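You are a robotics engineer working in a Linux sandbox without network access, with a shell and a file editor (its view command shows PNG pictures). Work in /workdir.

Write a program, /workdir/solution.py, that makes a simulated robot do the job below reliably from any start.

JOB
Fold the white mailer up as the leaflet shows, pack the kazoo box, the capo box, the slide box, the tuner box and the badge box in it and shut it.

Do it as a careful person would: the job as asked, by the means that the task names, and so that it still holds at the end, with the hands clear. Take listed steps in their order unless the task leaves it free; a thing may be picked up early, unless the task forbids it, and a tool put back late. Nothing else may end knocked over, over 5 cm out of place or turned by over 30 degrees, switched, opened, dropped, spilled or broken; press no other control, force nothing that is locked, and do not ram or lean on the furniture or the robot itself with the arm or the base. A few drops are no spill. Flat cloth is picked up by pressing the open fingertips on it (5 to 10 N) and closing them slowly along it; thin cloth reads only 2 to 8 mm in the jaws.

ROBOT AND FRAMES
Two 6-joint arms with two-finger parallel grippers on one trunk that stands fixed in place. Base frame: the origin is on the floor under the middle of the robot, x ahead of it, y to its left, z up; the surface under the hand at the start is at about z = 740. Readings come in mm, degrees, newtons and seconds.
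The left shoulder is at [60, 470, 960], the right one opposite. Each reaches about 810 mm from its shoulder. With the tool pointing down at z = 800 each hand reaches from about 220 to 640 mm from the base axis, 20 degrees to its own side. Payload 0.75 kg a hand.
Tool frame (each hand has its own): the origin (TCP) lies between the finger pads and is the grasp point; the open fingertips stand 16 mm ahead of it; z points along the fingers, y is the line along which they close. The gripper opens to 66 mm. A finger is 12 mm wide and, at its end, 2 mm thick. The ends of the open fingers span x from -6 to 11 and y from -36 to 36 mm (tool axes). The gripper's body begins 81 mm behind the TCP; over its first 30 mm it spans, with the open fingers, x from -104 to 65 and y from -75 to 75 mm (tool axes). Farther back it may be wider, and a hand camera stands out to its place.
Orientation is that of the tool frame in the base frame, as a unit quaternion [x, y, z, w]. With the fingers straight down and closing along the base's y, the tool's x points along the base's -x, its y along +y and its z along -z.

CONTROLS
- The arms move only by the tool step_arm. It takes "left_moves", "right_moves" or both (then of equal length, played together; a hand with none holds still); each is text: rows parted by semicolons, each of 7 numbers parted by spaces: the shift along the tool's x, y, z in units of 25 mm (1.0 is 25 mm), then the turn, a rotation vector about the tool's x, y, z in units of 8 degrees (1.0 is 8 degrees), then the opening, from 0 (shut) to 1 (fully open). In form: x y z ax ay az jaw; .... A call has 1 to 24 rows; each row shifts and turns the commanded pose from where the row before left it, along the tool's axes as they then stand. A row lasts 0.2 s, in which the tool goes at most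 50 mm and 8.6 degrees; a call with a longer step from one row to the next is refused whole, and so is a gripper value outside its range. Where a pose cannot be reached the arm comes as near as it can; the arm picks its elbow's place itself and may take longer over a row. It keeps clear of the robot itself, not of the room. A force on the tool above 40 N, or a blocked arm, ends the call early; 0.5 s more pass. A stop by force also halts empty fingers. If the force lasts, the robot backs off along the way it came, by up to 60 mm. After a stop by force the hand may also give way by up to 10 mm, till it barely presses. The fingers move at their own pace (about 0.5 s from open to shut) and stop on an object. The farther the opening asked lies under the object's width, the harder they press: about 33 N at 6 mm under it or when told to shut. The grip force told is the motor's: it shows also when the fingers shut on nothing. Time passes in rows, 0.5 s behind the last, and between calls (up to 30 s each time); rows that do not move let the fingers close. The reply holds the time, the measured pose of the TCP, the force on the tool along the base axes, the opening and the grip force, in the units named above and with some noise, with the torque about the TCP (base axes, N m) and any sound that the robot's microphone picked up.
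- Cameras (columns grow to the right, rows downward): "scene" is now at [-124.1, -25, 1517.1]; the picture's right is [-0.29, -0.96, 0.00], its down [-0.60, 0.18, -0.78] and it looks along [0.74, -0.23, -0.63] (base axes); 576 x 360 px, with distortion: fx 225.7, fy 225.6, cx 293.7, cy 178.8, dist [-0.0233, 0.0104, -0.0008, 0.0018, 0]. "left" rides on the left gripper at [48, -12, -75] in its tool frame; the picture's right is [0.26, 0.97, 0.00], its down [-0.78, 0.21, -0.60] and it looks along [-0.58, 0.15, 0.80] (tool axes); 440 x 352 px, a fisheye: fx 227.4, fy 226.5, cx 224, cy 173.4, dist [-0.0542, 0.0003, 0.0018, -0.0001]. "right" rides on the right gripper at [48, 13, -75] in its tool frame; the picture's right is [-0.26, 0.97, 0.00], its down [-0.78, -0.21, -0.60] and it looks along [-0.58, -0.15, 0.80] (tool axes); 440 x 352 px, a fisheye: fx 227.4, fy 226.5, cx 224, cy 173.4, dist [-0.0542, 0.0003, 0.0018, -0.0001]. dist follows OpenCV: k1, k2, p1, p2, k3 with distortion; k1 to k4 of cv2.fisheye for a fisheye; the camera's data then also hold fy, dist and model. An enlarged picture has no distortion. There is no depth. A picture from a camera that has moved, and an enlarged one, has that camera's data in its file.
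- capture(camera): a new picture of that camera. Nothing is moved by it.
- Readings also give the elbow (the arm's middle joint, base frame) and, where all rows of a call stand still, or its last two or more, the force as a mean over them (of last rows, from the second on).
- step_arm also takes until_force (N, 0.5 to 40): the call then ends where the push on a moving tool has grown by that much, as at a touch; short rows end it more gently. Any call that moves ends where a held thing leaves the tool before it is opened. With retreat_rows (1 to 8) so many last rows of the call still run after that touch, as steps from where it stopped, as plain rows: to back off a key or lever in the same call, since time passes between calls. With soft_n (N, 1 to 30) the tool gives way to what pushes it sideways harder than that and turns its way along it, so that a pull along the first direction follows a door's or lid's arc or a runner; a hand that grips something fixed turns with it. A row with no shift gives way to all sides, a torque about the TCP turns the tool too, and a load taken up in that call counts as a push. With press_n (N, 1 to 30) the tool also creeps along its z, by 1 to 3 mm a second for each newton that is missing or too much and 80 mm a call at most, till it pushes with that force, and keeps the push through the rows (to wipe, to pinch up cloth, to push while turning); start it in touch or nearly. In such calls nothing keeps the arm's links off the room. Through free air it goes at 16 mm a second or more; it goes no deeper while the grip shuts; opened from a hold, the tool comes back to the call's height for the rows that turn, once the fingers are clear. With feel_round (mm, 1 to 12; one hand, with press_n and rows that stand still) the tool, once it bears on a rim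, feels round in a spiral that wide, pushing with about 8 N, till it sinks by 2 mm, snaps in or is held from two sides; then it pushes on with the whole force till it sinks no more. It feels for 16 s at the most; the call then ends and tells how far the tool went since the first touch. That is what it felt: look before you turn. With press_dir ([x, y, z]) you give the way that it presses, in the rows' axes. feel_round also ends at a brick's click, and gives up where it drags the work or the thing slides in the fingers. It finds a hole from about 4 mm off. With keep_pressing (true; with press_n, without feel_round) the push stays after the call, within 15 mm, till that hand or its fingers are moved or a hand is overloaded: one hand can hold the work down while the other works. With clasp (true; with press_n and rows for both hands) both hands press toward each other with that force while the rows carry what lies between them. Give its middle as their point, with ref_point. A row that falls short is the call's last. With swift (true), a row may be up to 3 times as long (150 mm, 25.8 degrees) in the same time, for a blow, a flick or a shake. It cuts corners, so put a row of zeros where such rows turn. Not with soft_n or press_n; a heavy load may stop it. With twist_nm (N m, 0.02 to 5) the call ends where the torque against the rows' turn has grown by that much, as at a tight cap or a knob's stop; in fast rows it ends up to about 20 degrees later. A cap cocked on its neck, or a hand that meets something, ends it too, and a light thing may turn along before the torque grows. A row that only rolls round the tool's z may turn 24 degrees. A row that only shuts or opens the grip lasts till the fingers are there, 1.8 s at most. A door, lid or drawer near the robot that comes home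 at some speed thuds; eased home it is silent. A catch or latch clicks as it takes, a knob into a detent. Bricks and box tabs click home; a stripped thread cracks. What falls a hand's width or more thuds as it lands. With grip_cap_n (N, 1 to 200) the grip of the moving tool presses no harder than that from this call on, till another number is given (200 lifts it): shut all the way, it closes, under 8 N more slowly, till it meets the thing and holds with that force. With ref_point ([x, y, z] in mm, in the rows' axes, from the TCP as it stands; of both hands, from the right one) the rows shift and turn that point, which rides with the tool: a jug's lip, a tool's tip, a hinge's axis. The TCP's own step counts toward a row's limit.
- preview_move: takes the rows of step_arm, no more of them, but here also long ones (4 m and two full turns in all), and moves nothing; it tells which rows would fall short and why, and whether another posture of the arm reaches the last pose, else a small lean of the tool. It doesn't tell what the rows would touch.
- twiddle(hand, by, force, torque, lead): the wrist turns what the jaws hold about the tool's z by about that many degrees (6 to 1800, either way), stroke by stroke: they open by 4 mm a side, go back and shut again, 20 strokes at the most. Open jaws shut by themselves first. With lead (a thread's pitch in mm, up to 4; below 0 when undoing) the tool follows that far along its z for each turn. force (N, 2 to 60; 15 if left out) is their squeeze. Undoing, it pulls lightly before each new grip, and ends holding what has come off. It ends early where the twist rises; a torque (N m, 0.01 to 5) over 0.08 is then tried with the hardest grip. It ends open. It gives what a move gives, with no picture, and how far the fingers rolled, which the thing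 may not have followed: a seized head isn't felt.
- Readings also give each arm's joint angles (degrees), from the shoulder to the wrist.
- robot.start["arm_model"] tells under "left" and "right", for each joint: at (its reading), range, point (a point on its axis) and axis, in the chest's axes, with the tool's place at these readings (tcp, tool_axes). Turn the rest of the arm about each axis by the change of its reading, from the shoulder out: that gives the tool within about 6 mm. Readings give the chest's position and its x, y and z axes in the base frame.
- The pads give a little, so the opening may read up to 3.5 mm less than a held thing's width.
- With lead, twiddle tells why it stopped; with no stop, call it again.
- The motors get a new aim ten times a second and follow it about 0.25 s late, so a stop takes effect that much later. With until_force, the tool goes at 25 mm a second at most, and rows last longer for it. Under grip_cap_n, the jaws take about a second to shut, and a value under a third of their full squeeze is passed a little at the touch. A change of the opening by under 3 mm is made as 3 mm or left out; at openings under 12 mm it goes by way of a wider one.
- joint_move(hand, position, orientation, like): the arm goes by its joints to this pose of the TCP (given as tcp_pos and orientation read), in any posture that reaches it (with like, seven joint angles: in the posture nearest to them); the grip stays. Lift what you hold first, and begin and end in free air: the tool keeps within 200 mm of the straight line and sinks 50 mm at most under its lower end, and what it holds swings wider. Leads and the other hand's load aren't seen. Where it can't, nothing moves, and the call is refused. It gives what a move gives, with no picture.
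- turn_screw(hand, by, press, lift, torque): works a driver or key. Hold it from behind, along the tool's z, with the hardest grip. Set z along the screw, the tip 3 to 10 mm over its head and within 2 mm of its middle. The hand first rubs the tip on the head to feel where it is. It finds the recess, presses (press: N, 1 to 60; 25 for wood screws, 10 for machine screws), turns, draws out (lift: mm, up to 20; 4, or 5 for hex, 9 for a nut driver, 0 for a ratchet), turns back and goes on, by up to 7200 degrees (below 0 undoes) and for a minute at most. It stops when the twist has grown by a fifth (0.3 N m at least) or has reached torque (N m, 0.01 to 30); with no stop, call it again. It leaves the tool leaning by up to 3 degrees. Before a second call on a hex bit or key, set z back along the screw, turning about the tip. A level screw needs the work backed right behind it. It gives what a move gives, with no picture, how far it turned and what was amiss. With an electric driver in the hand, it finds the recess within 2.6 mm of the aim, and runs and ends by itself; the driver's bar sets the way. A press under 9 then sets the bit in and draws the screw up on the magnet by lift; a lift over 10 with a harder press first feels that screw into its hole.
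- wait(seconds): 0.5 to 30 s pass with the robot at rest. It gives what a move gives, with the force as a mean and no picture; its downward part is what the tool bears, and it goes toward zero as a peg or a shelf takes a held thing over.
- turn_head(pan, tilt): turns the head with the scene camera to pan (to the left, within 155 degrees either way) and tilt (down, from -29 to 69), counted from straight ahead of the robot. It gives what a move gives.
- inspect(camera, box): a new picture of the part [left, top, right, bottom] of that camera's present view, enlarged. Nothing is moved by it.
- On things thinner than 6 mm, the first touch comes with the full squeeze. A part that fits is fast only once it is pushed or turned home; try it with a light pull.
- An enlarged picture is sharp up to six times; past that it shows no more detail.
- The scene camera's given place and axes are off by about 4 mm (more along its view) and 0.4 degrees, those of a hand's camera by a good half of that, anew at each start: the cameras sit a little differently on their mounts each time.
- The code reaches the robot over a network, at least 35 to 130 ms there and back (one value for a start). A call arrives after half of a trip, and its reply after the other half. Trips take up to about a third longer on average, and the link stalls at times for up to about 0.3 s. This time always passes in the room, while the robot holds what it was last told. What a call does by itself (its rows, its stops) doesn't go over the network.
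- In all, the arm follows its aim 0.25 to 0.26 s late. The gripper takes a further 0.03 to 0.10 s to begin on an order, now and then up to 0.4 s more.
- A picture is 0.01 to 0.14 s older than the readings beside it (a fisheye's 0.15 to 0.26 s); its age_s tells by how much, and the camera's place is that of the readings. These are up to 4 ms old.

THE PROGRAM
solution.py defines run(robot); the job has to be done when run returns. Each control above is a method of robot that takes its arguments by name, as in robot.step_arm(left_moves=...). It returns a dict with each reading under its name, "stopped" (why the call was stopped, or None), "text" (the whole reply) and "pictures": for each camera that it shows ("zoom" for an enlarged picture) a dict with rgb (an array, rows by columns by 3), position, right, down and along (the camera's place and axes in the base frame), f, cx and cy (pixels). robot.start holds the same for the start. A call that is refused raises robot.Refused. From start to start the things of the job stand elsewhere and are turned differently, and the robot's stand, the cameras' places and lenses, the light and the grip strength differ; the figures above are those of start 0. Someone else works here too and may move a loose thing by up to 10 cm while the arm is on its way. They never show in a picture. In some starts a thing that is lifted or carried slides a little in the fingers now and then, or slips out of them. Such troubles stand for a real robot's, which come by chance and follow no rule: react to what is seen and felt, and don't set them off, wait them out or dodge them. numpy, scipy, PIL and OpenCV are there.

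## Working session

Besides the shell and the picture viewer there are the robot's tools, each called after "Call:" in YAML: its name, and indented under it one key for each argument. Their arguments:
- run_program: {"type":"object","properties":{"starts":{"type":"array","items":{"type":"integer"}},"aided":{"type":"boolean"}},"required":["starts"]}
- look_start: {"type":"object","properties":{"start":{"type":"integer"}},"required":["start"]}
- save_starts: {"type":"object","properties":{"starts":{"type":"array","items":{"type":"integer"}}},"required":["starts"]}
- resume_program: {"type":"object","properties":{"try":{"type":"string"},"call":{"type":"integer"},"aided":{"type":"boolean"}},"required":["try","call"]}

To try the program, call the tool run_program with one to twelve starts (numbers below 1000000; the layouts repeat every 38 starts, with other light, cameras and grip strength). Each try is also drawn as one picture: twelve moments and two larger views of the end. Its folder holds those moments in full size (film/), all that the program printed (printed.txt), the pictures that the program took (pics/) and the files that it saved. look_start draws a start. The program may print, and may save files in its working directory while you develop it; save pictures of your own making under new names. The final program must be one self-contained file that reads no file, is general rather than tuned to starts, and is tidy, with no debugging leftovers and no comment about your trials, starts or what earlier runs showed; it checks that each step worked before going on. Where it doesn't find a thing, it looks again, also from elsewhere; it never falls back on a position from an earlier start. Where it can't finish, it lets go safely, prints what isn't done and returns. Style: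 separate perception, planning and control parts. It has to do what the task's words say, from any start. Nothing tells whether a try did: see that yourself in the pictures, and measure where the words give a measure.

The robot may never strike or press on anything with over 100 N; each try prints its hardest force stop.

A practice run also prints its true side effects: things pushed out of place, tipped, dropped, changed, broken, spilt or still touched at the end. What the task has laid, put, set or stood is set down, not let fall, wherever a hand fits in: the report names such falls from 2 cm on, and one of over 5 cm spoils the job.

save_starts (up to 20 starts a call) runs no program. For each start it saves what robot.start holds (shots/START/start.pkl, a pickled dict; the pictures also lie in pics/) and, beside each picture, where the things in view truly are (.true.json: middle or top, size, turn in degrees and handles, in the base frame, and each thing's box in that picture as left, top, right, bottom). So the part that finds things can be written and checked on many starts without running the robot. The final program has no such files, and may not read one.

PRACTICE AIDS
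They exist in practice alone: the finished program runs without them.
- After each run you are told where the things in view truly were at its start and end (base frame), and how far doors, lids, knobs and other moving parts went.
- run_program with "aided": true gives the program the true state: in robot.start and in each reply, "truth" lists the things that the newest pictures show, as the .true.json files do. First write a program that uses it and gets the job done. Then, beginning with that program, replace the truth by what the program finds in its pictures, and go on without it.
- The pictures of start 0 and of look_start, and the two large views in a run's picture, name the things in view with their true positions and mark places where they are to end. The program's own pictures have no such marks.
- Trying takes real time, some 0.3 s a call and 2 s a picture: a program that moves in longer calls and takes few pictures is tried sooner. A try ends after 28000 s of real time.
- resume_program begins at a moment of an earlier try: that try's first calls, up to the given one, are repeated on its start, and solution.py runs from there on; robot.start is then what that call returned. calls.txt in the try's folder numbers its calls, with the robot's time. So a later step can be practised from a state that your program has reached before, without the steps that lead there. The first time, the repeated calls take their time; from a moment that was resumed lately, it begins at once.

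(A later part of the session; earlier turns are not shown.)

```bash
cd /workdir; cat src/g1_job.py src/g2_folding.py
```

```text
# ======================================================================================================
# The job: getting to know the scene, and moving about in it
# ======================================================================================================

class Workshop:
    """The robot together with all that is known of the scene."""
    HEAD_POSES = ((-12, 50), (-30, 55), (8, 55))
    CALIBRATION_VIEWS = 14

    def __init__(self, robot):
        self.rig = Rig(robot)
        self.room, self.survey = Room(), None
        self.scene, self.correction, self.white = None, np.eye(4), None
        self.mailer, self.doubt, self.boxes = None, Doubt(), {}

    def kinematics(self):
        return {hand: arm.kinematics for hand, arm in self.rig.arms.items()}

    def zoom(self, points, border=8):
        """An enlarged scene picture that holds all the points."""
        pixels = self.scene.project(np.array(points))
        low, high = pixels.min(0) - border, pixels.max(0) + border
        half = np.minimum(max(*((high - low) / self.scene.size), 1 / 6), 1) * (self.scene.size - 1) / 2
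        middle = np.clip((low + high) / 2, half, self.scene.size - 1 - half)
        return Shot(self.rig.picture('scene', np.r_[middle - half, middle + half]), self.correction)

    def obstacles(self, hand):
        """Points on the mailer, on the boxes and on the other arm."""
        other = self.rig.arms[OTHER[hand]]
        centres, radii = other.kinematics.spheres(other.goal, other.opening)
        skin = centres[:, None] + radii[:, None, None] * unit(grid(*[(-1, 0, 1)] * 3))
        card = [apply(self.mailer.pose, shell(self.mailer.angles))] if self.mailer else []
        return np.vstack([skin.reshape(-1, 3), *card, *(box.skin() for box in self.boxes.values())])

    def travel(self, hand, pose, opening=None, load=0):
        """Takes a hand through free air to a pose; load is how far what it holds stands out."""
        arm = self.rig.arms[hand]
        goal = arm.kinematics.joints(pose)
        if joint_leeway(goal) < -5:
            raise Setback(f'the {hand} hand cannot reach its next pose')
        width = max(self.rig.opening(hand), opening or 0)
        path = plan_travel(arm.kinematics, self.room, arm.goal, goal, width, self.obstacles(hand), load)
        arm.trim, arm.push = np.zeros(6), np.zeros(3)
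        self.rig.play({hand: path}, None if opening is None else {hand: opening})

    def reach(self, hand, pose, opening):
        """Travels to a pose over the mailer, and after a long way makes sure that it still lies there."""
        distance, before = norm((self.rig.goal(hand) - pose)[:3, 3]), self.mailer.pose
        self.travel(hand, pose, opening)
        if distance > 80:
            self.look()
            drift = self.mailer.pose @ inverse(before)
            if norm((drift @ pose - pose)[:3, 3]) > 4 or norm(turn_vector(drift)) > 2:
                raise Setback('the mailer has been moved')

    def let_go(self):
        """Opens the hands, draws them out of whatever they are in, and parks them."""
        rig = self.rig
        for hand, arm in rig.arms.items():
            pose = rig.goal(hand)
            if apply(pose, TIP)[2] < TABLE + 75:
                with contextlib.suppress(Setback):
                    rig.bear(hand, 0)
                    rig.grip(hand, FULL_OPENING if rig.opening(hand) > 1 else 0, rows=4)
                    rig.line(hand, shift(z=25) @ pose @ shift(z=-60), step=8)
        for hand in SIDE:
            with contextlib.suppress(Setback):
                self.park(hand)

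    def park(self, *hands):
        for hand in hands:
            if norm((self.rig.goal(hand) - PARKED[hand])[:3, 3]) > 40:
                self.travel(hand, PARKED[hand])

    def look_around(self):
        """Finds the blank, the table and what stands on it."""
        for hand in SIDE:
            self.rig.anchor(hand)
            self.rig.line(hand, shift(290 - self.rig.goal(hand)[0, 3], -60 * SIDE[hand], 30) @ self.rig.goal(hand), step=30)
        self.park(RIGHT, LEFT)
        for pan, tilt in self.HEAD_POSES:
            self.rig.call('turn_head', pan=pan, tilt=tilt)
            self.rig.call('wait', seconds=1)
            self.correction = np.eye(4)
            self.scene = Shot(self.rig.picture('scene'))
            place, fit = find_blank(self.scene)
            if fit < 0.35:
                continue
            place, self.correction, share = level_scene_camera(self.zoom(apply(lying(place), BLANK_RIM)), place)
            if share > 0.5:
                break
        else:
            raise GiveUp('the flat mailer was not found')
        self.scene = Shot(self.scene.picture, self.correction)
        self.mailer = Mailer(place)
        self.white = card_white(self.scene, self.mailer)
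        overview = self.zoom(grid((200, 900), (-950, 500), [TABLE]).tolist() + [[1000, -200, 1050]], 0)
        self.survey = survey_table(overview, self.mailer.pose)
        self.room = Room(self.survey)

    def calibrate(self, hand):
        """Learns where an arm's tool really is, from views of the flat blank. Tells whether that worked."""
        rig, arm, blank = self.rig, self.rig.arms[hand], self.mailer
        mount = inverse(read_pose(rig.robot.start, hand)) @ stated_pose(rig.robot.start['pictures'][hand])
        calibration = ArmCalibration(hand, blank)
        for q in plan_calibration(arm.kinematics, self.room, blank.pose, mount, self.CALIBRATION_VIEWS):
            with contextlib.suppress(Setback):
                self.travel(hand, arm.kinematics.pose(q), FULL_OPENING)
                rig.call('wait', seconds=0.5)
                shot = Shot(rig.picture(hand))
                calibration.add(shot, rig.joints(hand), inverse(read_pose(rig.reply, hand)) @ shot.pose)
        self.park(hand)
        self.look()
        if norm((self.mailer.place - blank.place) * [1, 1, 3]) > 5 or not calibration.is_sound():
            return False
        arm.kinematics, arm.camera_seat = calibration.kinematics, nudge(calibration.x[9:15])
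        arm.camera_white = calibration.white()
        return True

    def prepare(self):
        self.look_around()
        for hand in (RIGHT, LEFT):
            if not any(self.calibrate(hand) for _ in range(3)):
                raise GiveUp(f'the {hand} arm could not be calibrated')

    def expect(self, angles=None, place=None, slack=12, vague=False):
        """Notes what an action should have done to the mailer, for the next look to check."""
        self.doubt.note(self.mailer, angles or {}, slack, vague)
        self.mailer = Mailer(self.mailer.place if place is None else place, {**self.mailer.angles, **(angles or {})})

    def view(self, shot):
        """A scene picture prepared for fitting, with the robot masked."""
        parts = [arm.kinematics.silhouette(self.rig.joints(hand), self.rig.opening(hand)) for hand, arm in self.rig.arms.items()]
        return CardView(shot, self.white, [np.concatenate(each) for each in zip(*parts)])

    def hand_view(self, hand, of_card=False):
        """A picture from a hand's camera prepared for fitting, with the fingers masked."""
        shot, arm = self.rig.hand_shot(hand), self.rig.arms[hand]
        fingers = finger_spheres(self.rig.opening(hand))
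        return CardView(shot, card_white(shot, self.mailer) if of_card else arm.camera_white,
                        (apply(self.rig.pose(hand), fingers[:, :3]), fingers[:, 3] + 8))

    def mailer_shots(self, mailer):
        """A picture of the tray and one of the lid, wide enough for panels that have not gone where they should."""
        states = [{**mailer.angles, **changes} for changes in
                  ({}, self.doubt.former, {name: mailer.angles[name] / 2 for name in self.doubt.former})]
        parts = [[name for name in PANELS if ('back wall' in lineage(name)) == of_lid] for of_lid in (False, True)]
        return [self.zoom(np.vstack([apply(mailer.pose @ folded(name, angles), FACE_SAMPLES[name])
                                     for name in names for angles in states]), 4) for names in parts]

    def look(self):
        """Updates the mailer from pictures. Tells whether they showed well what has been worked on."""
        fit = MailerFit(self.mailer, self.doubt, LATCHED if self.rig.clicks >= TABS else ())
        fit.solve([self.view(shot) for shot in self.mailer_shots(fit.mailer)])
        found = fit.found()
        if not found:
            fit.search(self.view(self.zoom(apply(self.mailer.pose, shell(self.mailer.angles, rims_only=True)), 26)))
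        if not found or not fit.framed():
            fit.solve([self.view(shot) for shot in self.mailer_shots(fit.mailer)])
        if not fit.found():
            raise Setback('the mailer is not to be seen')
        self.mailer, clear = fit.mailer, fit.clear()
        self.doubt = Doubt(former={} if clear else self.doubt.former)
        return clear

    def look_well(self):
        """Looks with empty hands, which get out of the way if they hide too much."""
        with contextlib.suppress(Setback):
            if self.look():
                return
        self.park(LEFT, RIGHT)
        self.look()
        self.doubt = Doubt()

    def look_from_hand(self, name, former):
        """Measures one hinge from above, for a panel whose edge rises along the head's line of sight."""
        fit = MailerFit(self.mailer, Doubt(former={name: former}), set(NAMES) - {name})
        fit.solve_angles(self.hand_view(RIGHT, of_card=True))
        fits, seen, _ = (values[NAMES.index(name)] for values in fit.support())
        if fits > 0.3 and seen > 40:
            self.mailer = Mailer(self.mailer.place, fit.mailer.angles)
# ======================================================================================================
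# The job: folding and closing the mailer
# ======================================================================================================

class Folding(Workshop):
    """The steps that work on the card. Each ends with a look, and raises Setback if it achieved nothing."""

    def bound(self, stroke):
        return stroke.bind(self.kinematics(), self.room, self.mailer.pose)

    def confirm(self, name, at_least):
        if self.mailer.bend(name) < at_least:
            raise Setback(f'the {name} stands at {self.mailer.bend(name):.0f} degrees only')

    # ---- moving the whole mailer

    def move_mailer(self, move):
        self.park(LEFT)
        (self.drag if isinstance(move.stroke, Drag) else self.carry)(move.stroke)
        self.expect(place=move.place, slack=25)
        self.look_well()

    def drag(self, stroke):
        rig, first, last = self.rig, stroke.stations[0], stroke.stations[-1]
        self.reach(RIGHT, stroke.at(first, 80), 0)
        rig.line(RIGHT, stroke.at(first, 10))
        rig.settle(RIGHT)
        rig.line(RIGHT, stroke.at(first, 1), step=4)
        rig.bear(RIGHT, 9)
        rig.grip(RIGHT, 0, rows=2)
        rig.line(RIGHT, *[stroke.at(moved, 1) for moved in stroke.stations], step=6)
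        rig.bear(RIGHT, 0)
        rig.line(RIGHT, stroke.at(last, 80))

    def take_wall(self, stroke, opening):
        self.reach(RIGHT, shift(z=65) @ stroke.at(), opening)
        self.rig.line(RIGHT, shift(z=30) @ stroke.at())
        self.rig.settle(RIGHT)
        self.rig.line(RIGHT, stroke.at(), step=8)
        self.rig.grip(RIGHT, 0, FULL_SQUEEZE, rows=6)

    def carry(self, stroke):
        rig = self.rig
        self.take_wall(stroke, 44)
        rig.line(RIGHT, *[stroke.at(moved=moved) for moved in stroke.stations], angle=3)
        rig.settle(RIGHT)
        rig.grip(RIGHT, 36)
        rig.line(RIGHT, shift(z=65) @ stroke.at(moved=stroke.stations[-1]))

    # ---- side walls, wings, tuck flap and the top of the front wall

    def fold(self, name):
        """One stroke of the straddling fingers, which leaves the panel some degrees higher."""
        rig, crease, angle = self.rig, CREASES[name], self.mailer.bend(name)
        self.park(LEFT)
        stroke = self.bound(Straddle(crease, angle))
        press = self.land(stroke, 28 if stroke.flat else 23 if stroke.lifting else 19)
        path = stroke.clear_path()
        if stroke.lifting:
            rig.bear(RIGHT, press, stroke.pad(FULL_OPENING - 5), (7 if stroke.flat else 5) * stroke.inward())
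            rig.grip(RIGHT, 45, crease.squeeze, rows=3 if crease.squeeze > 8 else 7)
        with contextlib.suppress(Setback):
            rig.follow(RIGHT, [stroke.at(*step) for step in path], path[:, 1] - (12 if stroke.lifting else 1),
                       grip_cap_n=crease.squeeze if stroke.lifting else 30)
        rig.bear(RIGHT, 0.5 * press, stroke.pad(FULL_OPENING))
        path = stroke.way_back(path, rig.goal(RIGHT), rig.opening(RIGHT))
        rig.follow(RIGHT, [stroke.at(*step) for step in path], path[:, 1])
        rig.bear(RIGHT, 0)
        rig.line(RIGHT, stroke.at(5, z=6, back=2), stroke.at(5, z=100, back=4), opening=FULL_OPENING)
        self.expect({name: self.mailer.angles[name] + crease.gain(angle)})
        self.look_well()
        if name.startswith('far') and norm((rig.goal(RIGHT) - stroke.at())[:3, 3]) < 130:
            self.look_from_hand(name, angle)
        self.confirm(name, min(angle + 2, crease.enough))

    def land(self, stroke, force):
        """Sets the fingers down astride the panel and pins the card with the inner one. Returns the push for that."""
        rig = self.rig
        lean, back = stroke.LANDING_LEAN if stroke.flat else 0, 0 if stroke.lifting else 10
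        self.reach(RIGHT, stroke.at(lean, z=95, back=back), FULL_OPENING)
        rig.line(RIGHT, stroke.at(lean, z=stroke.edge(stroke.angle)[1] + (18 if stroke.flat else 12), back=back))
        rig.settle(RIGHT)
        if not stroke.lifting:
            rig.line(RIGHT, stroke.at(z=9, back=back), stroke.at(z=9), step=5)
        rig.line(RIGHT, shift(z=2.5) @ (stroke.on_outer_finger(lean) if stroke.flat else stroke.at()), step=4)
        rise, push = rig.touch_down(RIGHT, force, stroke.pad(FULL_OPENING))
        if abs(rise) > 8:
            raise Setback('the fingers did not come down where the table should be')
        stroke.base = shift(z=2.5 + rise) @ stroke.base
        if stroke.flat:
            stroke.start_at(self.level(stroke))
        return push

    def level(self, stroke):
        """Rocks the hand on its outer finger till the inner one bears and the outer one begins to rise."""
        pads, heights = stroke.pad(FULL_OPENING) * [[1, 1, 1], [1, -1, 1]], []
        for lean in span(stroke.LANDING_LEAN, 3, 0.5):
            self.rig.follow(RIGHT, [stroke.on_outer_finger(lean)])
            inner, outer = apply(self.rig.pose(RIGHT), pads)[:, 2]
            if len(heights) > 1 and outer > np.median(heights[-3:]) + 0.25 and inner - outer < CARD + 1.5:
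                break
            heights.append(outer)
        return lean

    # ---- ears

    def fold_ear(self, name):
        rig = self.rig
        self.park(LEFT)
        stroke = self.bound(EarRoll(*name.split()[:2], self.mailer.angles))
        rest = rest_angle(stroke.OVERBEND)
        self.reach(RIGHT, stroke.at(stroke.angle, -55), 30)
        rig.line(RIGHT, stroke.at(stroke.angle, -14))
        rig.settle(RIGHT)
        rig.line(RIGHT, stroke.at(stroke.angle), step=8)
        rig.grip(RIGHT, 0, 15, rows=5)
        rig.follow(RIGHT, [stroke.at(a) for a in np.r_[span(stroke.angle, stroke.OVERBEND, 4), span(stroke.OVERBEND, rest, 6)]])
        rig.grip(RIGHT, 24)
        rig.line(RIGHT, stroke.at(rest, -55), step=10)
        self.expect({name: rest - 6})
        self.look_well()
        self.confirm(name, EAR_FOLDED)

    # ---- the double front wall

    def roll_front_wall(self):
        rig = self.rig
        task = task_for('front wall', self.mailer.angles)
        way = task.ways[task.way_merits(self.kinematics(), self.room, self.mailer.place[None]).argmax()]
        grip, roll, tuck = (self.bound(stroke) for stroke in way)
        self.travel(LEFT, roll.at(*roll.approach[0]), 0)
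        self.take_wall(grip, 53)
        rig.bear(RIGHT, 8)
        rig.grip(RIGHT, 0, rows=2)
        rig.line(LEFT, *[roll.at(*step) for step in roll.approach[1:]])
        rig.settle(LEFT)
        steps = roll.fine_steps(roll.approach[-1:] + roll.lift)
        rig.follow_both({LEFT: [roll.at(*step) for step in steps], RIGHT: [grip.at(moved=roll.moved(step[2])) for step in steps]})
        slid = roll.moved(1)
        self.expect({'front wall': 70}, place_of(grip.base @ slid), 10)
        self.look()
        self.confirm('front wall', 30)
        rig.follow(RIGHT, [grip.at(angle, moved=slid) for angle in np.linspace(grip.angle, 92, 8)])
        for (inward, down), steps in roll.turn_in:
            rig.bear(LEFT, down, sideways=inward * roll.inward())
            rig.line(LEFT, *[roll.at(*step) for step in steps], step=3)
        self.crease_wall_top()
        rig.bear(RIGHT, 0)
        rig.grip(RIGHT, 46)
        rig.line(RIGHT, grip.at(92, -70, slid))
        self.expect({**AGENDA['front wall'], 'wall top': 88, 'inner wall': 30}, slack=10)
        self.look()
        self.confirm('front wall', 75)
        tuck.rebase(self.mailer.pose)
        self.tuck_in(tuck, [roll.at(*step) for step in roll.LEAVE])

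    def crease_wall_top(self):
        """Presses with the left hand till the top of the wall lies level, and keeps enough push to hold the wall up."""
        rig = self.rig
        for push in (10, 15, 20, 25):
            rig.bear(LEFT, push)
            rig.grip(LEFT, 0, rows=2)
            if apply(rig.pose(LEFT), TIP)[2] < TABLE + 56:
                break
        rig.bear(LEFT, 0.7 * push)
        rig.grip(LEFT, 0, rows=1)

    def tuck_in(self, stroke, way_out):
        """Takes the inner wall over from the left hand, which then leaves, and draws it against the front wall."""
        rig = self.rig
        self.travel(RIGHT, stroke.at(*stroke.HOVER[0]), FULL_OPENING)
        rig.line(RIGHT, stroke.at(*stroke.HOVER[1]), step=10)
        rig.settle(RIGHT)
        rig.bear(RIGHT, 5)
        rig.follow(RIGHT, *stroke.path(stroke.LAND), grip_cap_n=FULL_SQUEEZE)
        rig.bear(LEFT, 0)
        rig.line(LEFT, *way_out, step=10)
        rig.follow(RIGHT, *stroke.path(stroke.DRAW))
        rig.grip(RIGHT, 0, rows=4)
        rig.bear(RIGHT, 0)
        if rig.opening(RIGHT) > 14:
            raise Setback('the inner wall has slipped away')
        for _ in range(3):
            if rig.clicks < TABS:
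                self.enter_tabs(stroke)
        rig.line(RIGHT, stroke.astride(12, 14), opening=30)
        rig.line(RIGHT, stroke.astride(20, 14), opening=FULL_OPENING)
        rig.grip(RIGHT, FULL_OPENING, rows=2)
        rig.line(RIGHT, stroke.astride(20, 100))
        self.park(LEFT)
        self.expect(AGENDA['latch' if rig.clicks >= TABS else 'front wall'], slack=10)
        self.look_well()
        self.confirm('front wall', 80)

    def enter_tabs(self, stroke):
        """Leans the hand on the lightly held double wall, which rubs the inner wall down and its tabs into their slots."""
        rig = self.rig
        rig.line(RIGHT, stroke.astride(12, 14), opening=30)
        rig.line(RIGHT, stroke.astride(10, 11), step=2)
        rig.settle(RIGHT)
        rig.grip(RIGHT, 0, FULL_SQUEEZE, rows=6)
        rig.follow(RIGHT, [stroke.wedged(lean) for lean in (0, 0, 0, *span(0, 20, 2))], grip_cap_n=8)

    def latch(self):
        rig, stroke = self.rig, self.bound(TopPress())
        self.park(LEFT)
        self.reach(RIGHT, stroke.at(120), 0)
        rig.line(RIGHT, stroke.at(68))
        rig.settle(RIGHT)
        rig.line(RIGHT, stroke.at(58), step=3)
        rig.touch_down(RIGHT, 30, TIP)
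        rig.grip(RIGHT, 0, rows=2)
        rig.bear(RIGHT, 0)
        rig.line(RIGHT, stroke.at(120))
        self.expect(slack=4)
        self.look_well()
        if rig.clicks < TABS:
            raise Setback('the tabs of the front wall did not click')

    # ---- back wall and lid

    def raise_back_wall(self):
        """With the tray held down, sets the back ears square and creases the back wall against them."""
        rig = self.rig
        clamp = self.bound(Clamp())
        self.park(RIGHT)
        self.reach(LEFT, clamp.at(-70, 30), 34)
        rig.line(LEFT, clamp.at(-12, 10))
        rig.settle(LEFT)
        rig.line(LEFT, clamp.at(20), step=6)
        rig.grip(LEFT, 0, FULL_SQUEEZE, rows=5)
        rig.bear(LEFT, 12)
        rig.grip(LEFT, 0, rows=2)
        self.expect(slack=5)
        self.look()
        for side in SIDES:
            if self.mailer.angles[f'{side} back ear'] < EAR_SQUARE:
                self.flatten_ear(side)
        self.lift_lid()
        rig.bear(LEFT, 0)
        rig.grip(LEFT, 22)
        rig.line(LEFT, clamp.at(-25, 35), clamp.at(-40, 120))
        self.park(LEFT, RIGHT)
        self.expect(slack=5)
        self.look_well()
        self.confirm('back wall', BACK_WALL_CREASED)

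    def flatten_ear(self, side):
        rig = self.rig
        stroke = self.bound(EarFlatten(side, self.mailer.angles[f'{side} back ear']))
        self.travel(RIGHT, stroke.at(stroke.angle - 16, 70), 0)
        rig.line(RIGHT, stroke.at(stroke.angle - 16), step=10)
        rig.settle(RIGHT)
        rig.follow(RIGHT, [stroke.at(a) for a in np.r_[span(stroke.angle - 10, stroke.OVERBEND, 8), span(stroke.OVERBEND, 85, 12)]]
                   + [stroke.at(85, up) for up in (10, 25, 45, 70)])
        self.expect({stroke.name: 90})

    def lift_lid(self):
        rig = self.rig
        stroke = self.bound(LidLift(self.mailer.angles))
        self.travel(RIGHT, stroke.at(stroke.start, -55), 34)
        rig.line(RIGHT, stroke.at(stroke.start, -12), step=10)
        rig.settle(RIGHT)
        rig.line(RIGHT, stroke.at(stroke.start), step=8)
        rig.grip(RIGHT, 0, 15, rows=5)
        for first, last in ((stroke.start, 45), (45, 80), (80, stroke.TOP)):
            rig.follow(RIGHT, [stroke.at(angle) for angle in span(first, last, 2.5)])
            rig.settle(RIGHT, 1)
        rig.follow(RIGHT, [stroke.at(angle) for angle in span(stroke.TOP, stroke.RELEASE, 3)])
        rig.grip(RIGHT, 27)
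        rig.line(RIGHT, stroke.at(stroke.RELEASE, -50), step=10)
        self.expect({'back wall': 30, 'lid': 0, 'flap': stroke.flap - 4})

    def close_lid(self):
        """Takes up the closing at the stage that the lid is found in."""
        push, tuck, angles = self.bound(LidPush()), self.bound(FlapTuck()), self.mailer.angles
        if angles['lid'] < LID_STUCK:
            self.swing_lid(push, tuck)
            self.tuck_flap(push, tuck)
        else:
            self.park(RIGHT)
            self.reach(LEFT, tuck.point(-150, 110), 0)
            if angles['flap'] < FLAP_TUCKED:
                return self.reopen_lid(tuck)
        self.press_lid(tuck)

    def swing_lid(self, push, tuck):
        """Brings the lid most of the way over, and ends with the tray between the two hands."""
        rig = self.rig
        approach, sweep = push.plan(self.mailer.angles['back wall'], self.mailer.angles['lid'])
        self.travel(LEFT, tuck.point(-150, 110), 0)
        self.reach(RIGHT, approach[0], 0)
        rig.line(LEFT, tuck.point(-108, 30), step=10)
        rig.settle(LEFT)
        rig.line(LEFT, tuck.point(-94, 30), step=4)
        rig.line(RIGHT, *approach[1:])
        rig.settle(RIGHT)
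        self.expect({'back wall': 52, 'lid': 45}, slack=6)
        for part in sweep:
            rig.line(RIGHT, *part, step=8, angle=4)
            rig.settle(RIGHT, 1)
        openings = span(0, FULL_OPENING, 8)
        rig.follow(RIGHT, [push.at(*push.LOWER[-1], opening=opening) for opening in openings], openings)
        rig.line(RIGHT, *[shift(*back * push.base[:3, 1]) @ push.astride(60) for back in (5, -5)], step=4, angle=3)
        push.felt_at(rig.pose(RIGHT))
        tuck.felt_at(rig.pose(LEFT))
        rig.line(RIGHT, push.astride(60))
        self.expect({'back wall': 90, 'lid': 60}, slack=6)
        self.look()
        self.confirm('lid', 51)

    def tuck_flap(self, push, tuck):
        rig, (lid, flap, distance) = self.rig, tuck.STEER[0]
        first = min(self.mailer.angles['flap'], 75) - 10
        rig.line(LEFT, tuck.point(-150, 50), tuck.at(lid, first, 70, 30), tuck.at(lid, first, distance, 12), step=10)
        rig.settle(LEFT)
        rig.line(LEFT, *[tuck.at(lid, angle, distance) for angle in span(first, flap, 15)], step=3)
        rig.settle(LEFT, 1)
        self.expect({'back wall': 52, 'lid': 45}, slack=8)
        for step in tuck.STEER[1:]:
            rig.lines({RIGHT: push.astride(step[0] + 4), LEFT: tuck.at(*step)}, 2.5)
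        rig.line(LEFT, tuck.point(-115, 85), tuck.point(-105, 112), step=10)

    def press_lid(self, tuck):
        rig = self.rig
        rig.line(LEFT, tuck.point(-58, 108), step=10)
        rig.settle(LEFT, 1)
        rig.line(LEFT, tuck.point(-58, 52), step=3)
        rig.grip(LEFT, 0, rows=2)
        rig.line(LEFT, tuck.point(-70, 130))
        if rig.goal(RIGHT)[2, 3] < TABLE + 120:
            rig.line(RIGHT, shift(z=70) @ rig.goal(RIGHT) @ shift(z=-12))
        self.park(LEFT, RIGHT)
        self.expect(AGENDA['lid'], slack=8)
        self.look_well()
        self.confirm('lid', LID_SHUT)

    def reopen_lid(self, tuck):
        """Lifts the lid by a tuck flap that has stayed outside."""
        rig = self.rig
        rig.line(LEFT, tuck.point(-175, 45), tuck.point(-135, 24), tuck.point(-100, 24), step=8)
        rig.line(LEFT, tuck.point(-98, 90), tuck.point(-70, 150), tuck.point(-50, 175), tuck.point(-150, 175), step=6)
        self.park(LEFT)
        self.expect({'back wall': 52, 'lid': 48}, slack=15)
        self.look_well()
```

Call:
run_program:
  starts: [11,21,0,6]
  aided: true

```text
start 11: the program ran to its end; ended at 931 s after 583 calls; force stops 2, the hardest at 41 N; side effects: none; picture: runs/097_start11/film.png
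truly, at the start (base frame, mm): white mailer middle [455.0, -205.0, 741.0], turned 173.0 degrees; kazoo box middle [346.0, 184.0, 760.0], turned 80.0 degrees; white mailer inside top [455.0, -206.0, 743.0], turned 173.0 degrees; capo box middle [417.0, 167.0, 759.0], turned 72.0 degrees; slide box middle [488.0, 149.0, 761.0], turned 82.0 degrees; tuner box middle [553.0, 89.0, 760.0], turned 74.0 degrees; badge box middle [573.0, 174.0, 758.0], turned 81.0 degrees; white mailer right side middle [323.0, -188.0, 741.0], turned to 0.0 degrees (shut 90.0, open 0.0); white mailer right front ear middle [338.0, -71.0, 741.0], turned to -0.0 degrees (shut 90.0, open 0.0); order board middle [461.0, 156.0, 744.0], turned 77.0 degrees; white mailer front wall middle [470.0, -87.0, 741.0], turned to -0.0 degrees (shut 90.0, open 0.0); white mailer right back ear middle [309.0, -304.0, 741.0], turned to 0.0 degrees (shut 90.0, open 0.0); white mailer wall top middle [474.0, -58.0, 741.0], turned to -0.0 degrees (shut 90.0, open 0.0); white mailer inner wall middle [478.0, -28.0, 741.0], turned to -0.0 degrees (shut 90.0, open 0.0); white mailer back wall middle [441.0, -322.0, 741.0], turned to -0.0 degrees (shut 90.0, open 0.0); white mailer left side middle [588.0, -221.0, 741.0], turned to 0.0 degrees (shut 90.0, open 0.0)
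truly, at the end (base frame, mm): white mailer middle [420.0, -197.0, 741.0], turned -171.0 degrees; kazoo box middle [346.0, 184.0, 760.0], turned 80.0 degrees; white mailer inside top [420.0, -199.0, 743.0], turned -171.0 degrees; capo box middle [417.0, 167.0, 759.0], turned 72.0 degrees; slide box middle [488.0, 149.0, 761.0], turned 82.0 degrees; tuner box middle [553.0, 89.0, 760.0], turned 74.0 degrees; badge box middle [573.0, 174.0, 758.0], turned 81.0 degrees; white mailer right lid wing middle [336.0, -448.0, 742.0], turned to 0.2 degrees (shut 90.0, open 0.0); white mailer lid flap middle [474.0, -532.0, 742.0], turned to 0.0 degrees (shut 90.0, open 0.0); white mailer lid middle [457.0, -425.0, 741.0], turned to -0.0 degrees (shut 90.0, open 0.0); white mailer right back ear middle [357.0, -304.0, 769.0], turned to 75.1 degrees (shut 90.0, open 0.0); white mailer back wall middle [439.0, -314.0, 741.0], turned to 0.0 degrees (shut 90.0, open 0.0); white mailer right side middle [314.0, -214.0, 768.0], turned to 88.8 degrees (shut 90.0, open 0.0); white mailer left lid wing middle [578.0, -409.0, 742.0], turned to 0.2 degrees (shut 90.0, open 0.0)
truly, parts that move: white mailer right side turns from 90 (shut) to 0 (open) degrees: 0 at the start, 0 to 143.9 on the way, 88.8 at the end; white mailer right front ear turns from 90 (shut) to 0 (open) degrees: -0 at the start, -19.8 to 117.2 on the way, 89.6 at the end; white mailer front wall turns from 90 (shut) to 0 (open) degrees: -0 at the start, -0.2 to 90.6 on the way, 89.6 at the end; white mailer right back ear turns from 90 (shut) to 0 (open) degrees: 0 at the start, -20.1 to 123 on the way, 75.1 at the end; white mailer wall top turns from 90 (shut) to 0 (open) degrees: -0 at the start, -0.1 to 88.6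 on the way, 79 at the end; white mailer inner wall turns from 90 (shut) to 0 (open) degrees: -0 at the start, -1.4 to 109.2 on the way, 100.1 at the end; white mailer back wall turns from 90 (shut) to 0 (open) degrees: -0 at the start, -0.7 to 2.8 on the way, 0 at the end; white mailer left side turns from 90 (shut) to 0 (open) degrees: 0 at the start, 0 to 144.9 on the way, 88.8 at the end
STOP call 272 stopped in row 2 (right hand): the force on the tool passed its limit at 40 N (the readings are from after the
Setback: stopped in row 2 (right hand): the force on the tool passed its limit at 40 N (the reading.
STOP call 363 stopped in row 11 (right hand): the force on the tool passed its limit at 41 N (the readings are from after th
Setback: the wall top stands at 3 degrees only.
Stopping: dev stop. Not done: far wing, near wing, flap, back wall, packing, lid.

start 21: the program ran to its end; ended at 1257 s after 831 calls; force stops 3, the hardest at 40 N; side effects: none; picture: runs/097_start21/film.png
truly, at the start (base frame, mm): white mailer middle [374.0, -350.0, 741.0], turned 154.0 degrees; kazoo box middle [401.0, 201.0, 760.0], turned 9.0 degrees; white mailer inside top [373.0, -352.0, 743.0], turned 154.0 degrees; capo box middle [408.0, 129.0, 759.0], turned 2.0 degrees; slide box middle [415.0, 56.0, 761.0], turned 11.0 degrees; tuner box middle [379.0, -25.0, 760.0], turned 3.0 degrees; badge box middle [467.0, -16.0, 758.0], turned 10.0 degrees; order board middle [412.0, 84.0, 744.0], turned 6.0 degrees; white mailer right front ear middle [305.0, -186.0, 741.0], turned to -0.0 degrees (shut 90.0, open 0.0); white mailer front wall middle [425.0, -244.0, 741.0], turned to -0.0 degrees (shut 90.0, open 0.0); white mailer wall top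 middle [438.0, -217.0, 741.0], turned to -0.0 degrees (shut 90.0, open 0.0); white mailer inner wall middle [451.0, -190.0, 741.0], turned to -0.0 degrees (shut 90.0, open 0.0); white mailer right side middle [254.0, -292.0, 741.0], turned to 0.0 degrees (shut 90.0, open 0.0); orange cloth middle [607.0, 144.0, 757.0], its own corners [[582.0, 241.0, 741.0], [616.0, 168.0, 741.0], [694.0, 56.0, 741.0], [521.0, 135.0, 741.0]], 29% lying open; white mailer left front ear middle [545.0, -302.0, 741.0], turned to -0.0 degrees (shut 90.0, open 0.0); mailer leaflet middle [670.0, -249.0, 873.0], turned -88.0 degrees
truly, at the end (base frame, mm): white mailer middle [413.0, -183.0, 742.0], turned -178.0 degrees; kazoo box middle [400.0, 211.0, 760.0], turned 9.0 degrees; white mailer inside top [413.0, -185.0, 743.0], turned -178.0 degrees; capo box middle [407.0, 138.0, 759.0], turned 2.0 degrees; slide box middle [415.0, 66.0, 761.0], turned 10.0 degrees; tuner box middle [378.0, -15.0, 760.0], turned 3.0 degrees; badge box middle [466.0, -6.0, 758.0], turned 10.0 degrees; white mailer right lid wing middle [298.0, -422.0, 742.0], turned to 0.2 degrees (shut 90.0, open 0.0); white mailer lid flap middle [424.0, -522.0, 742.0], turned to 0.2 degrees (shut 90.0, open 0.0); white mailer lid middle [421.0, -414.0, 741.0], turned to 0.0 degrees (shut 90.0, open 0.0); white mailer right back ear middle [337.0, -282.0, 769.0], turned to 74.1 degrees (shut 90.0, open 0.0); white mailer back wall middle [417.0, -301.0, 742.0], turned to -0.0 degrees (shut 90.0, open 0.0); white mailer left lid wing middle [543.0, -413.0, 742.0], turned to 0.4 degrees (shut 90.0, open 0.0); white mailer left back ear middle [495.0, -276.0, 769.0], turned to 74.6 degrees (shut 90.0, open 0.0)
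truly, parts that move: white mailer right front ear turns from 90 (shut) to 0 (open) degrees: -0 at the start, -23.1 to 131.9 on the way, 89.6 at the end; white mailer front wall turns from 90 (shut) to 0 (open) degrees: -0 at the start, -0.2 to 92.2 on the way, 89.5 at the end; white mailer wall top turns from 90 (shut) to 0 (open) degrees: -0 at the start, -0 to 97.1 on the way, 80.2 at the end; white mailer inner wall turns from 90 (shut) to 0 (open) degrees: -0 at the start, -1.4 to 109 on the way, 98.9 at the end; white mailer right side turns from 90 (shut) to 0 (open) degrees: 0 at the start, 0 to 145.7 on the way, 88.9 at the end; white mailer left front ear turns from 90 (shut) to 0 (open) degrees: -0 at the start, -23.8 to 129.6 on the way, 89.6 at the end; white mailer left side turns from 90 (shut) to 0 (open) degrees: 0 at the start, 0 to 147.4 on the way, 88.9 at the end; white mailer right back ear turns from 90 (shut) to 0 (open) degrees: 0 at the start, -23.3 to 128.5 on the way, 74.1 at the end
STOP call 158 stopped in row 2 (right hand): the force on the tool passed its limit at 40 N (the readings are from after the
Setback: stopped in row 2 (right hand): the force on the tool passed its limit at 40 N (the reading.
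STOP call 324 stopped in row 11 (right hand): the force on the tool passed its limit at 40 N (the readings are from after th
Setback: the front wall stands at 51 degrees only.
STOP call 597 stopped in row 1 (right hand): the force on the tool passed its limit at 40 N (the readings are from after the
Setback: stopped in row 1 (right hand): the force on the tool passed its limit at 40 N (the reading.
Setback: the front wall stands at 51 degrees only.
Stopping: dev stop. Not done: far wing, near wing, flap, back wall, packing, lid.

start 0: the program ran to its end; ended at 1082 s after 667 calls; force stops 0; side effects: none; picture: runs/097_start0/film.png
truly, at the start (base frame, mm): white mailer middle [492.0, -301.0, 741.0], turned -165.0 degrees; kazoo box middle [610.0, 35.0, 760.0], turned -129.0 degrees; white mailer inside top [492.0, -303.0, 743.0], turned -165.0 degrees; capo box middle [556.0, 84.0, 759.0], turned -136.0 degrees; slide box middle [501.0, 133.0, 761.0], turned -127.0 degrees; tuner box middle [473.0, 217.0, 760.0], turned -135.0 degrees; badge box middle [414.0, 151.0, 758.0], turned -128.0 degrees; white mailer right front ear middle [333.0, -222.0, 741.0], turned to -0.0 degrees (shut 90.0, open 0.0); white mailer inner wall middle [446.0, -130.0, 741.0], turned to -0.0 degrees (shut 90.0, open 0.0); white mailer wall top middle [453.0, -158.0, 741.0], turned to -0.0 degrees (shut 90.0, open 0.0); white mailer front wall middle [461.0, -187.0, 741.0], turned to -0.0 degrees (shut 90.0, open 0.0); order board middle [522.0, 114.0, 744.0], turned -132.0 degrees; white mailer right side middle [363.0, -335.0, 741.0], turned to 0.0 degrees (shut 90.0, open 0.0); white mailer left front ear middle [590.0, -153.0, 741.0], turned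 to -0.0 degrees (shut 90.0, open 0.0); white mailer right back ear middle [393.0, -449.0, 741.0], turned to 0.0 degrees (shut 90.0, open 0.0); white mailer left side middle [620.0, -267.0, 741.0], turned to 0.0 degrees (shut 90.0, open 0.0)
truly, at the end (base frame, mm): white mailer middle [453.0, -181.0, 741.0], turned -172.0 degrees; kazoo box middle [611.0, 36.0, 760.0], turned -129.0 degrees; white mailer inside top [453.0, -182.0, 743.0], turned -172.0 degrees; capo box middle [556.0, 85.0, 759.0], turned -136.0 degrees; slide box middle [502.0, 133.0, 761.0], turned -127.0 degrees; tuner box middle [473.0, 217.0, 760.0], turned -135.0 degrees; badge box middle [415.0, 152.0, 758.0], turned -128.0 degrees; white mailer right lid wing middle [364.0, -430.0, 742.0], turned to 0.1 degrees (shut 90.0, open 0.0); white mailer lid flap middle [500.0, -517.0, 742.0], turned to 0.4 degrees (shut 90.0, open 0.0); white mailer right back ear middle [388.0, -287.0, 769.0], turned to 74.7 degrees (shut 90.0, open 0.0); white mailer lid middle [485.0, -410.0, 741.0], turned to -0.0 degrees (shut 90.0, open 0.0); white mailer back wall middle [469.0, -298.0, 741.0], turned to 0.0 degrees (shut 90.0, open 0.0); white mailer right side middle [347.0, -195.0, 768.0], turned to 88.8 degrees (shut 90.0, open 0.0)
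truly, parts that move: white mailer right front ear turns from 90 (shut) to 0 (open) degrees: -0 at the start, -22 to 129.6 on the way, 89.6 at the end; white mailer inner wall turns from 90 (shut) to 0 (open) degrees: -0 at the start, -1.3 to 108.4 on the way, 99.7 at the end; white mailer wall top turns from 90 (shut) to 0 (open) degrees: -0 at the start, -0 to 97.6 on the way, 79.4 at the end; white mailer front wall turns from 90 (shut) to 0 (open) degrees: -0 at the start, -0.2 to 92.2 on the way, 89.6 at the end; white mailer right side turns from 90 (shut) to 0 (open) degrees: 0 at the start, 0 to 146.8 on the way, 88.8 at the end; white mailer left front ear turns from 90 (shut) to 0 (open) degrees: -0 at the start, -13.4 to 119.4 on the way, 89.6 at the end; white mailer right back ear turns from 90 (shut) to 0 (open) degrees: 0 at the start, -22.1 to 129.4 on the way, 74.7 at the end; white mailer left side turns from 90 (shut) to 0 (open) degrees: 0 at the start, 0 to 143 on the way, 88.8 at the end
Setback: the front wall stands at 50 degrees only.
Stopping: dev stop. Not done: far wing, near wing, flap, back wall, packing, lid.

start 6: the program ran to its end; ended at 2618 s after 1711 calls; force stops 3, the hardest at 45 N; side effects: none; picture: runs/097_start6/film.png
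truly, at the start (base frame, mm): white mailer middle [302.0, -416.0, 741.0], turned 156.0 degrees; kazoo box middle [217.0, 66.0, 760.0], turned 102.0 degrees; white mailer inside top [301.0, -418.0, 743.0], turned 156.0 degrees; capo box middle [289.0, 77.0, 759.0], turned 95.0 degrees; slide box middle [361.0, 88.0, 761.0], turned 104.0 degrees; tuner box middle [444.0, 56.0, 760.0], turned 96.0 degrees; badge box middle [430.0, 143.0, 758.0], turned 103.0 degrees; white mailer front wall middle [350.0, -308.0, 741.0], turned to -0.0 degrees (shut 90.0, open 0.0); order board middle [333.0, 84.0, 744.0], turned 99.0 degrees; white mailer wall top middle [362.0, -281.0, 741.0], turned to -0.0 degrees (shut 90.0, open 0.0); white mailer inner wall middle [374.0, -254.0, 741.0], turned to 0.0 degrees (shut 90.0, open 0.0); white mailer left front ear middle [471.0, -363.0, 741.0], turned to -0.0 degrees (shut 90.0, open 0.0); white mailer right front ear middle [228.0, -255.0, 741.0], turned to -0.0 degrees (shut 90.0, open 0.0); white mailer left side middle [423.0, -471.0, 741.0], turned to 0.0 degrees (shut 90.0, open 0.0); white mailer right side middle [180.0, -362.0, 741.0], turned to 0.0 degrees (shut 90.0, open 0.0); mailer leaflet middle [619.0, -315.0, 873.0], turned -74.0 degrees
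truly, at the end (base frame, mm): white mailer middle [394.0, -312.0, 741.0], turned -174.0 degrees; kazoo box middle [217.0, 66.0, 760.0], turned 102.0 degrees; white mailer inside top [395.0, -314.0, 743.0], turned -174.0 degrees; capo box middle [289.0, 77.0, 759.0], turned 95.0 degrees; slide box middle [361.0, 88.0, 761.0], turned 104.0 degrees; tuner box middle [444.0, 56.0, 760.0], turned 96.0 degrees; badge box middle [430.0, 143.0, 758.0], turned 103.0 degrees; white mailer right back ear middle [322.0, -415.0, 772.0], turned to 77.3 degrees (shut 90.0, open 0.0); white mailer right lid wing middle [297.0, -559.0, 742.0], turned to 0.4 degrees (shut 90.0, open 0.0); white mailer lid middle [419.0, -542.0, 742.0], turned to -0.1 degrees (shut 90.0, open 0.0); white mailer back wall middle [407.0, -430.0, 742.0], turned to 0.1 degrees (shut 90.0, open 0.0); white mailer lid flap middle [431.0, -650.0, 742.0], turned to 0.0 degrees (shut 90.0, open 0.0); white mailer right side middle [284.0, -324.0, 768.0], turned to 80.2 degrees (shut 90.0, open 0.0); white mailer left back ear middle [485.0, -398.0, 771.0], turned to 77.1 degrees (shut 90.0, open 0.0); white mailer left lid wing middle [541.0, -533.0, 742.0], turned to 0.3 degrees (shut 90.0, open 0.0); white mailer right front ear middle [302.0, -228.0, 773.0], turned to 79.0 degrees (shut 90.0, open 0.0)
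truly, parts that move: white mailer front wall turns from 90 (shut) to 0 (open) degrees: -0 at the start, -0.2 to 90.6 on the way, 49.6 at the end; white mailer wall top turns from 90 (shut) to 0 (open) degrees: -0 at the start, -0.1 to 96.8 on the way, 56.6 at the end; white mailer inner wall turns from 90 (shut) to 0 (open) degrees: 0 at the start, -1.4 to 83.5 on the way, 43.7 at the end; white mailer left front ear turns from 90 (shut) to 0 (open) degrees: -0 at the start, -21 to 126.4 on the way, 82 at the end; white mailer right front ear turns from 90 (shut) to 0 (open) degrees: -0 at the start, -21 to 135.8 on the way, 79 at the end; white mailer left side turns from 90 (shut) to 0 (open) degrees: 0 at the start, 0 to 146.2 on the way, 83.8 at the end; white mailer right side turns from 90 (shut) to 0 (open) degrees: 0 at the start, 0 to 146.4 on the way, 80.2 at the end; white mailer back wall turns from 90 (shut) to 0 (open) degrees: -0 at the start, -1.5 to 0.3 on the way, 0.1 at the end
Setback: the near wall stands at 1 degrees only.
STOP call 877 stopped in row 9 (right hand): the force on the tool passed its limit at 40 N (the readings are from after the
Setback: the near wall stands at 1 degrees only.
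STOP call 1004 stopped in row 1 (right hand): the force on the tool passed its limit at 44 N (the readings are from after the
Setback: stopped in row 1 (right hand): the force on the tool passed its limit at 44 N (the reading.
STOP call 1164 stopped in row 9 (right hand): the force on the tool passed its limit at 45 N (the readings are from after the
Setback: the inner wall has slipped away.
Setback: the inner wall has slipped away.
Setback: the front wall stands at 70 degrees only.
Setback: the left arm cannot follow the path.
Setback: the left arm cannot follow the path.
Setback: the front wall stands at 72 degrees only.
Setback: the left arm cannot follow the path.
Setback: the left arm cannot follow the path.
Stopping: one attempt after the other has failed. Not done: front wall, latch, far wing, near wing, flap, back wall, packing, lid.
```

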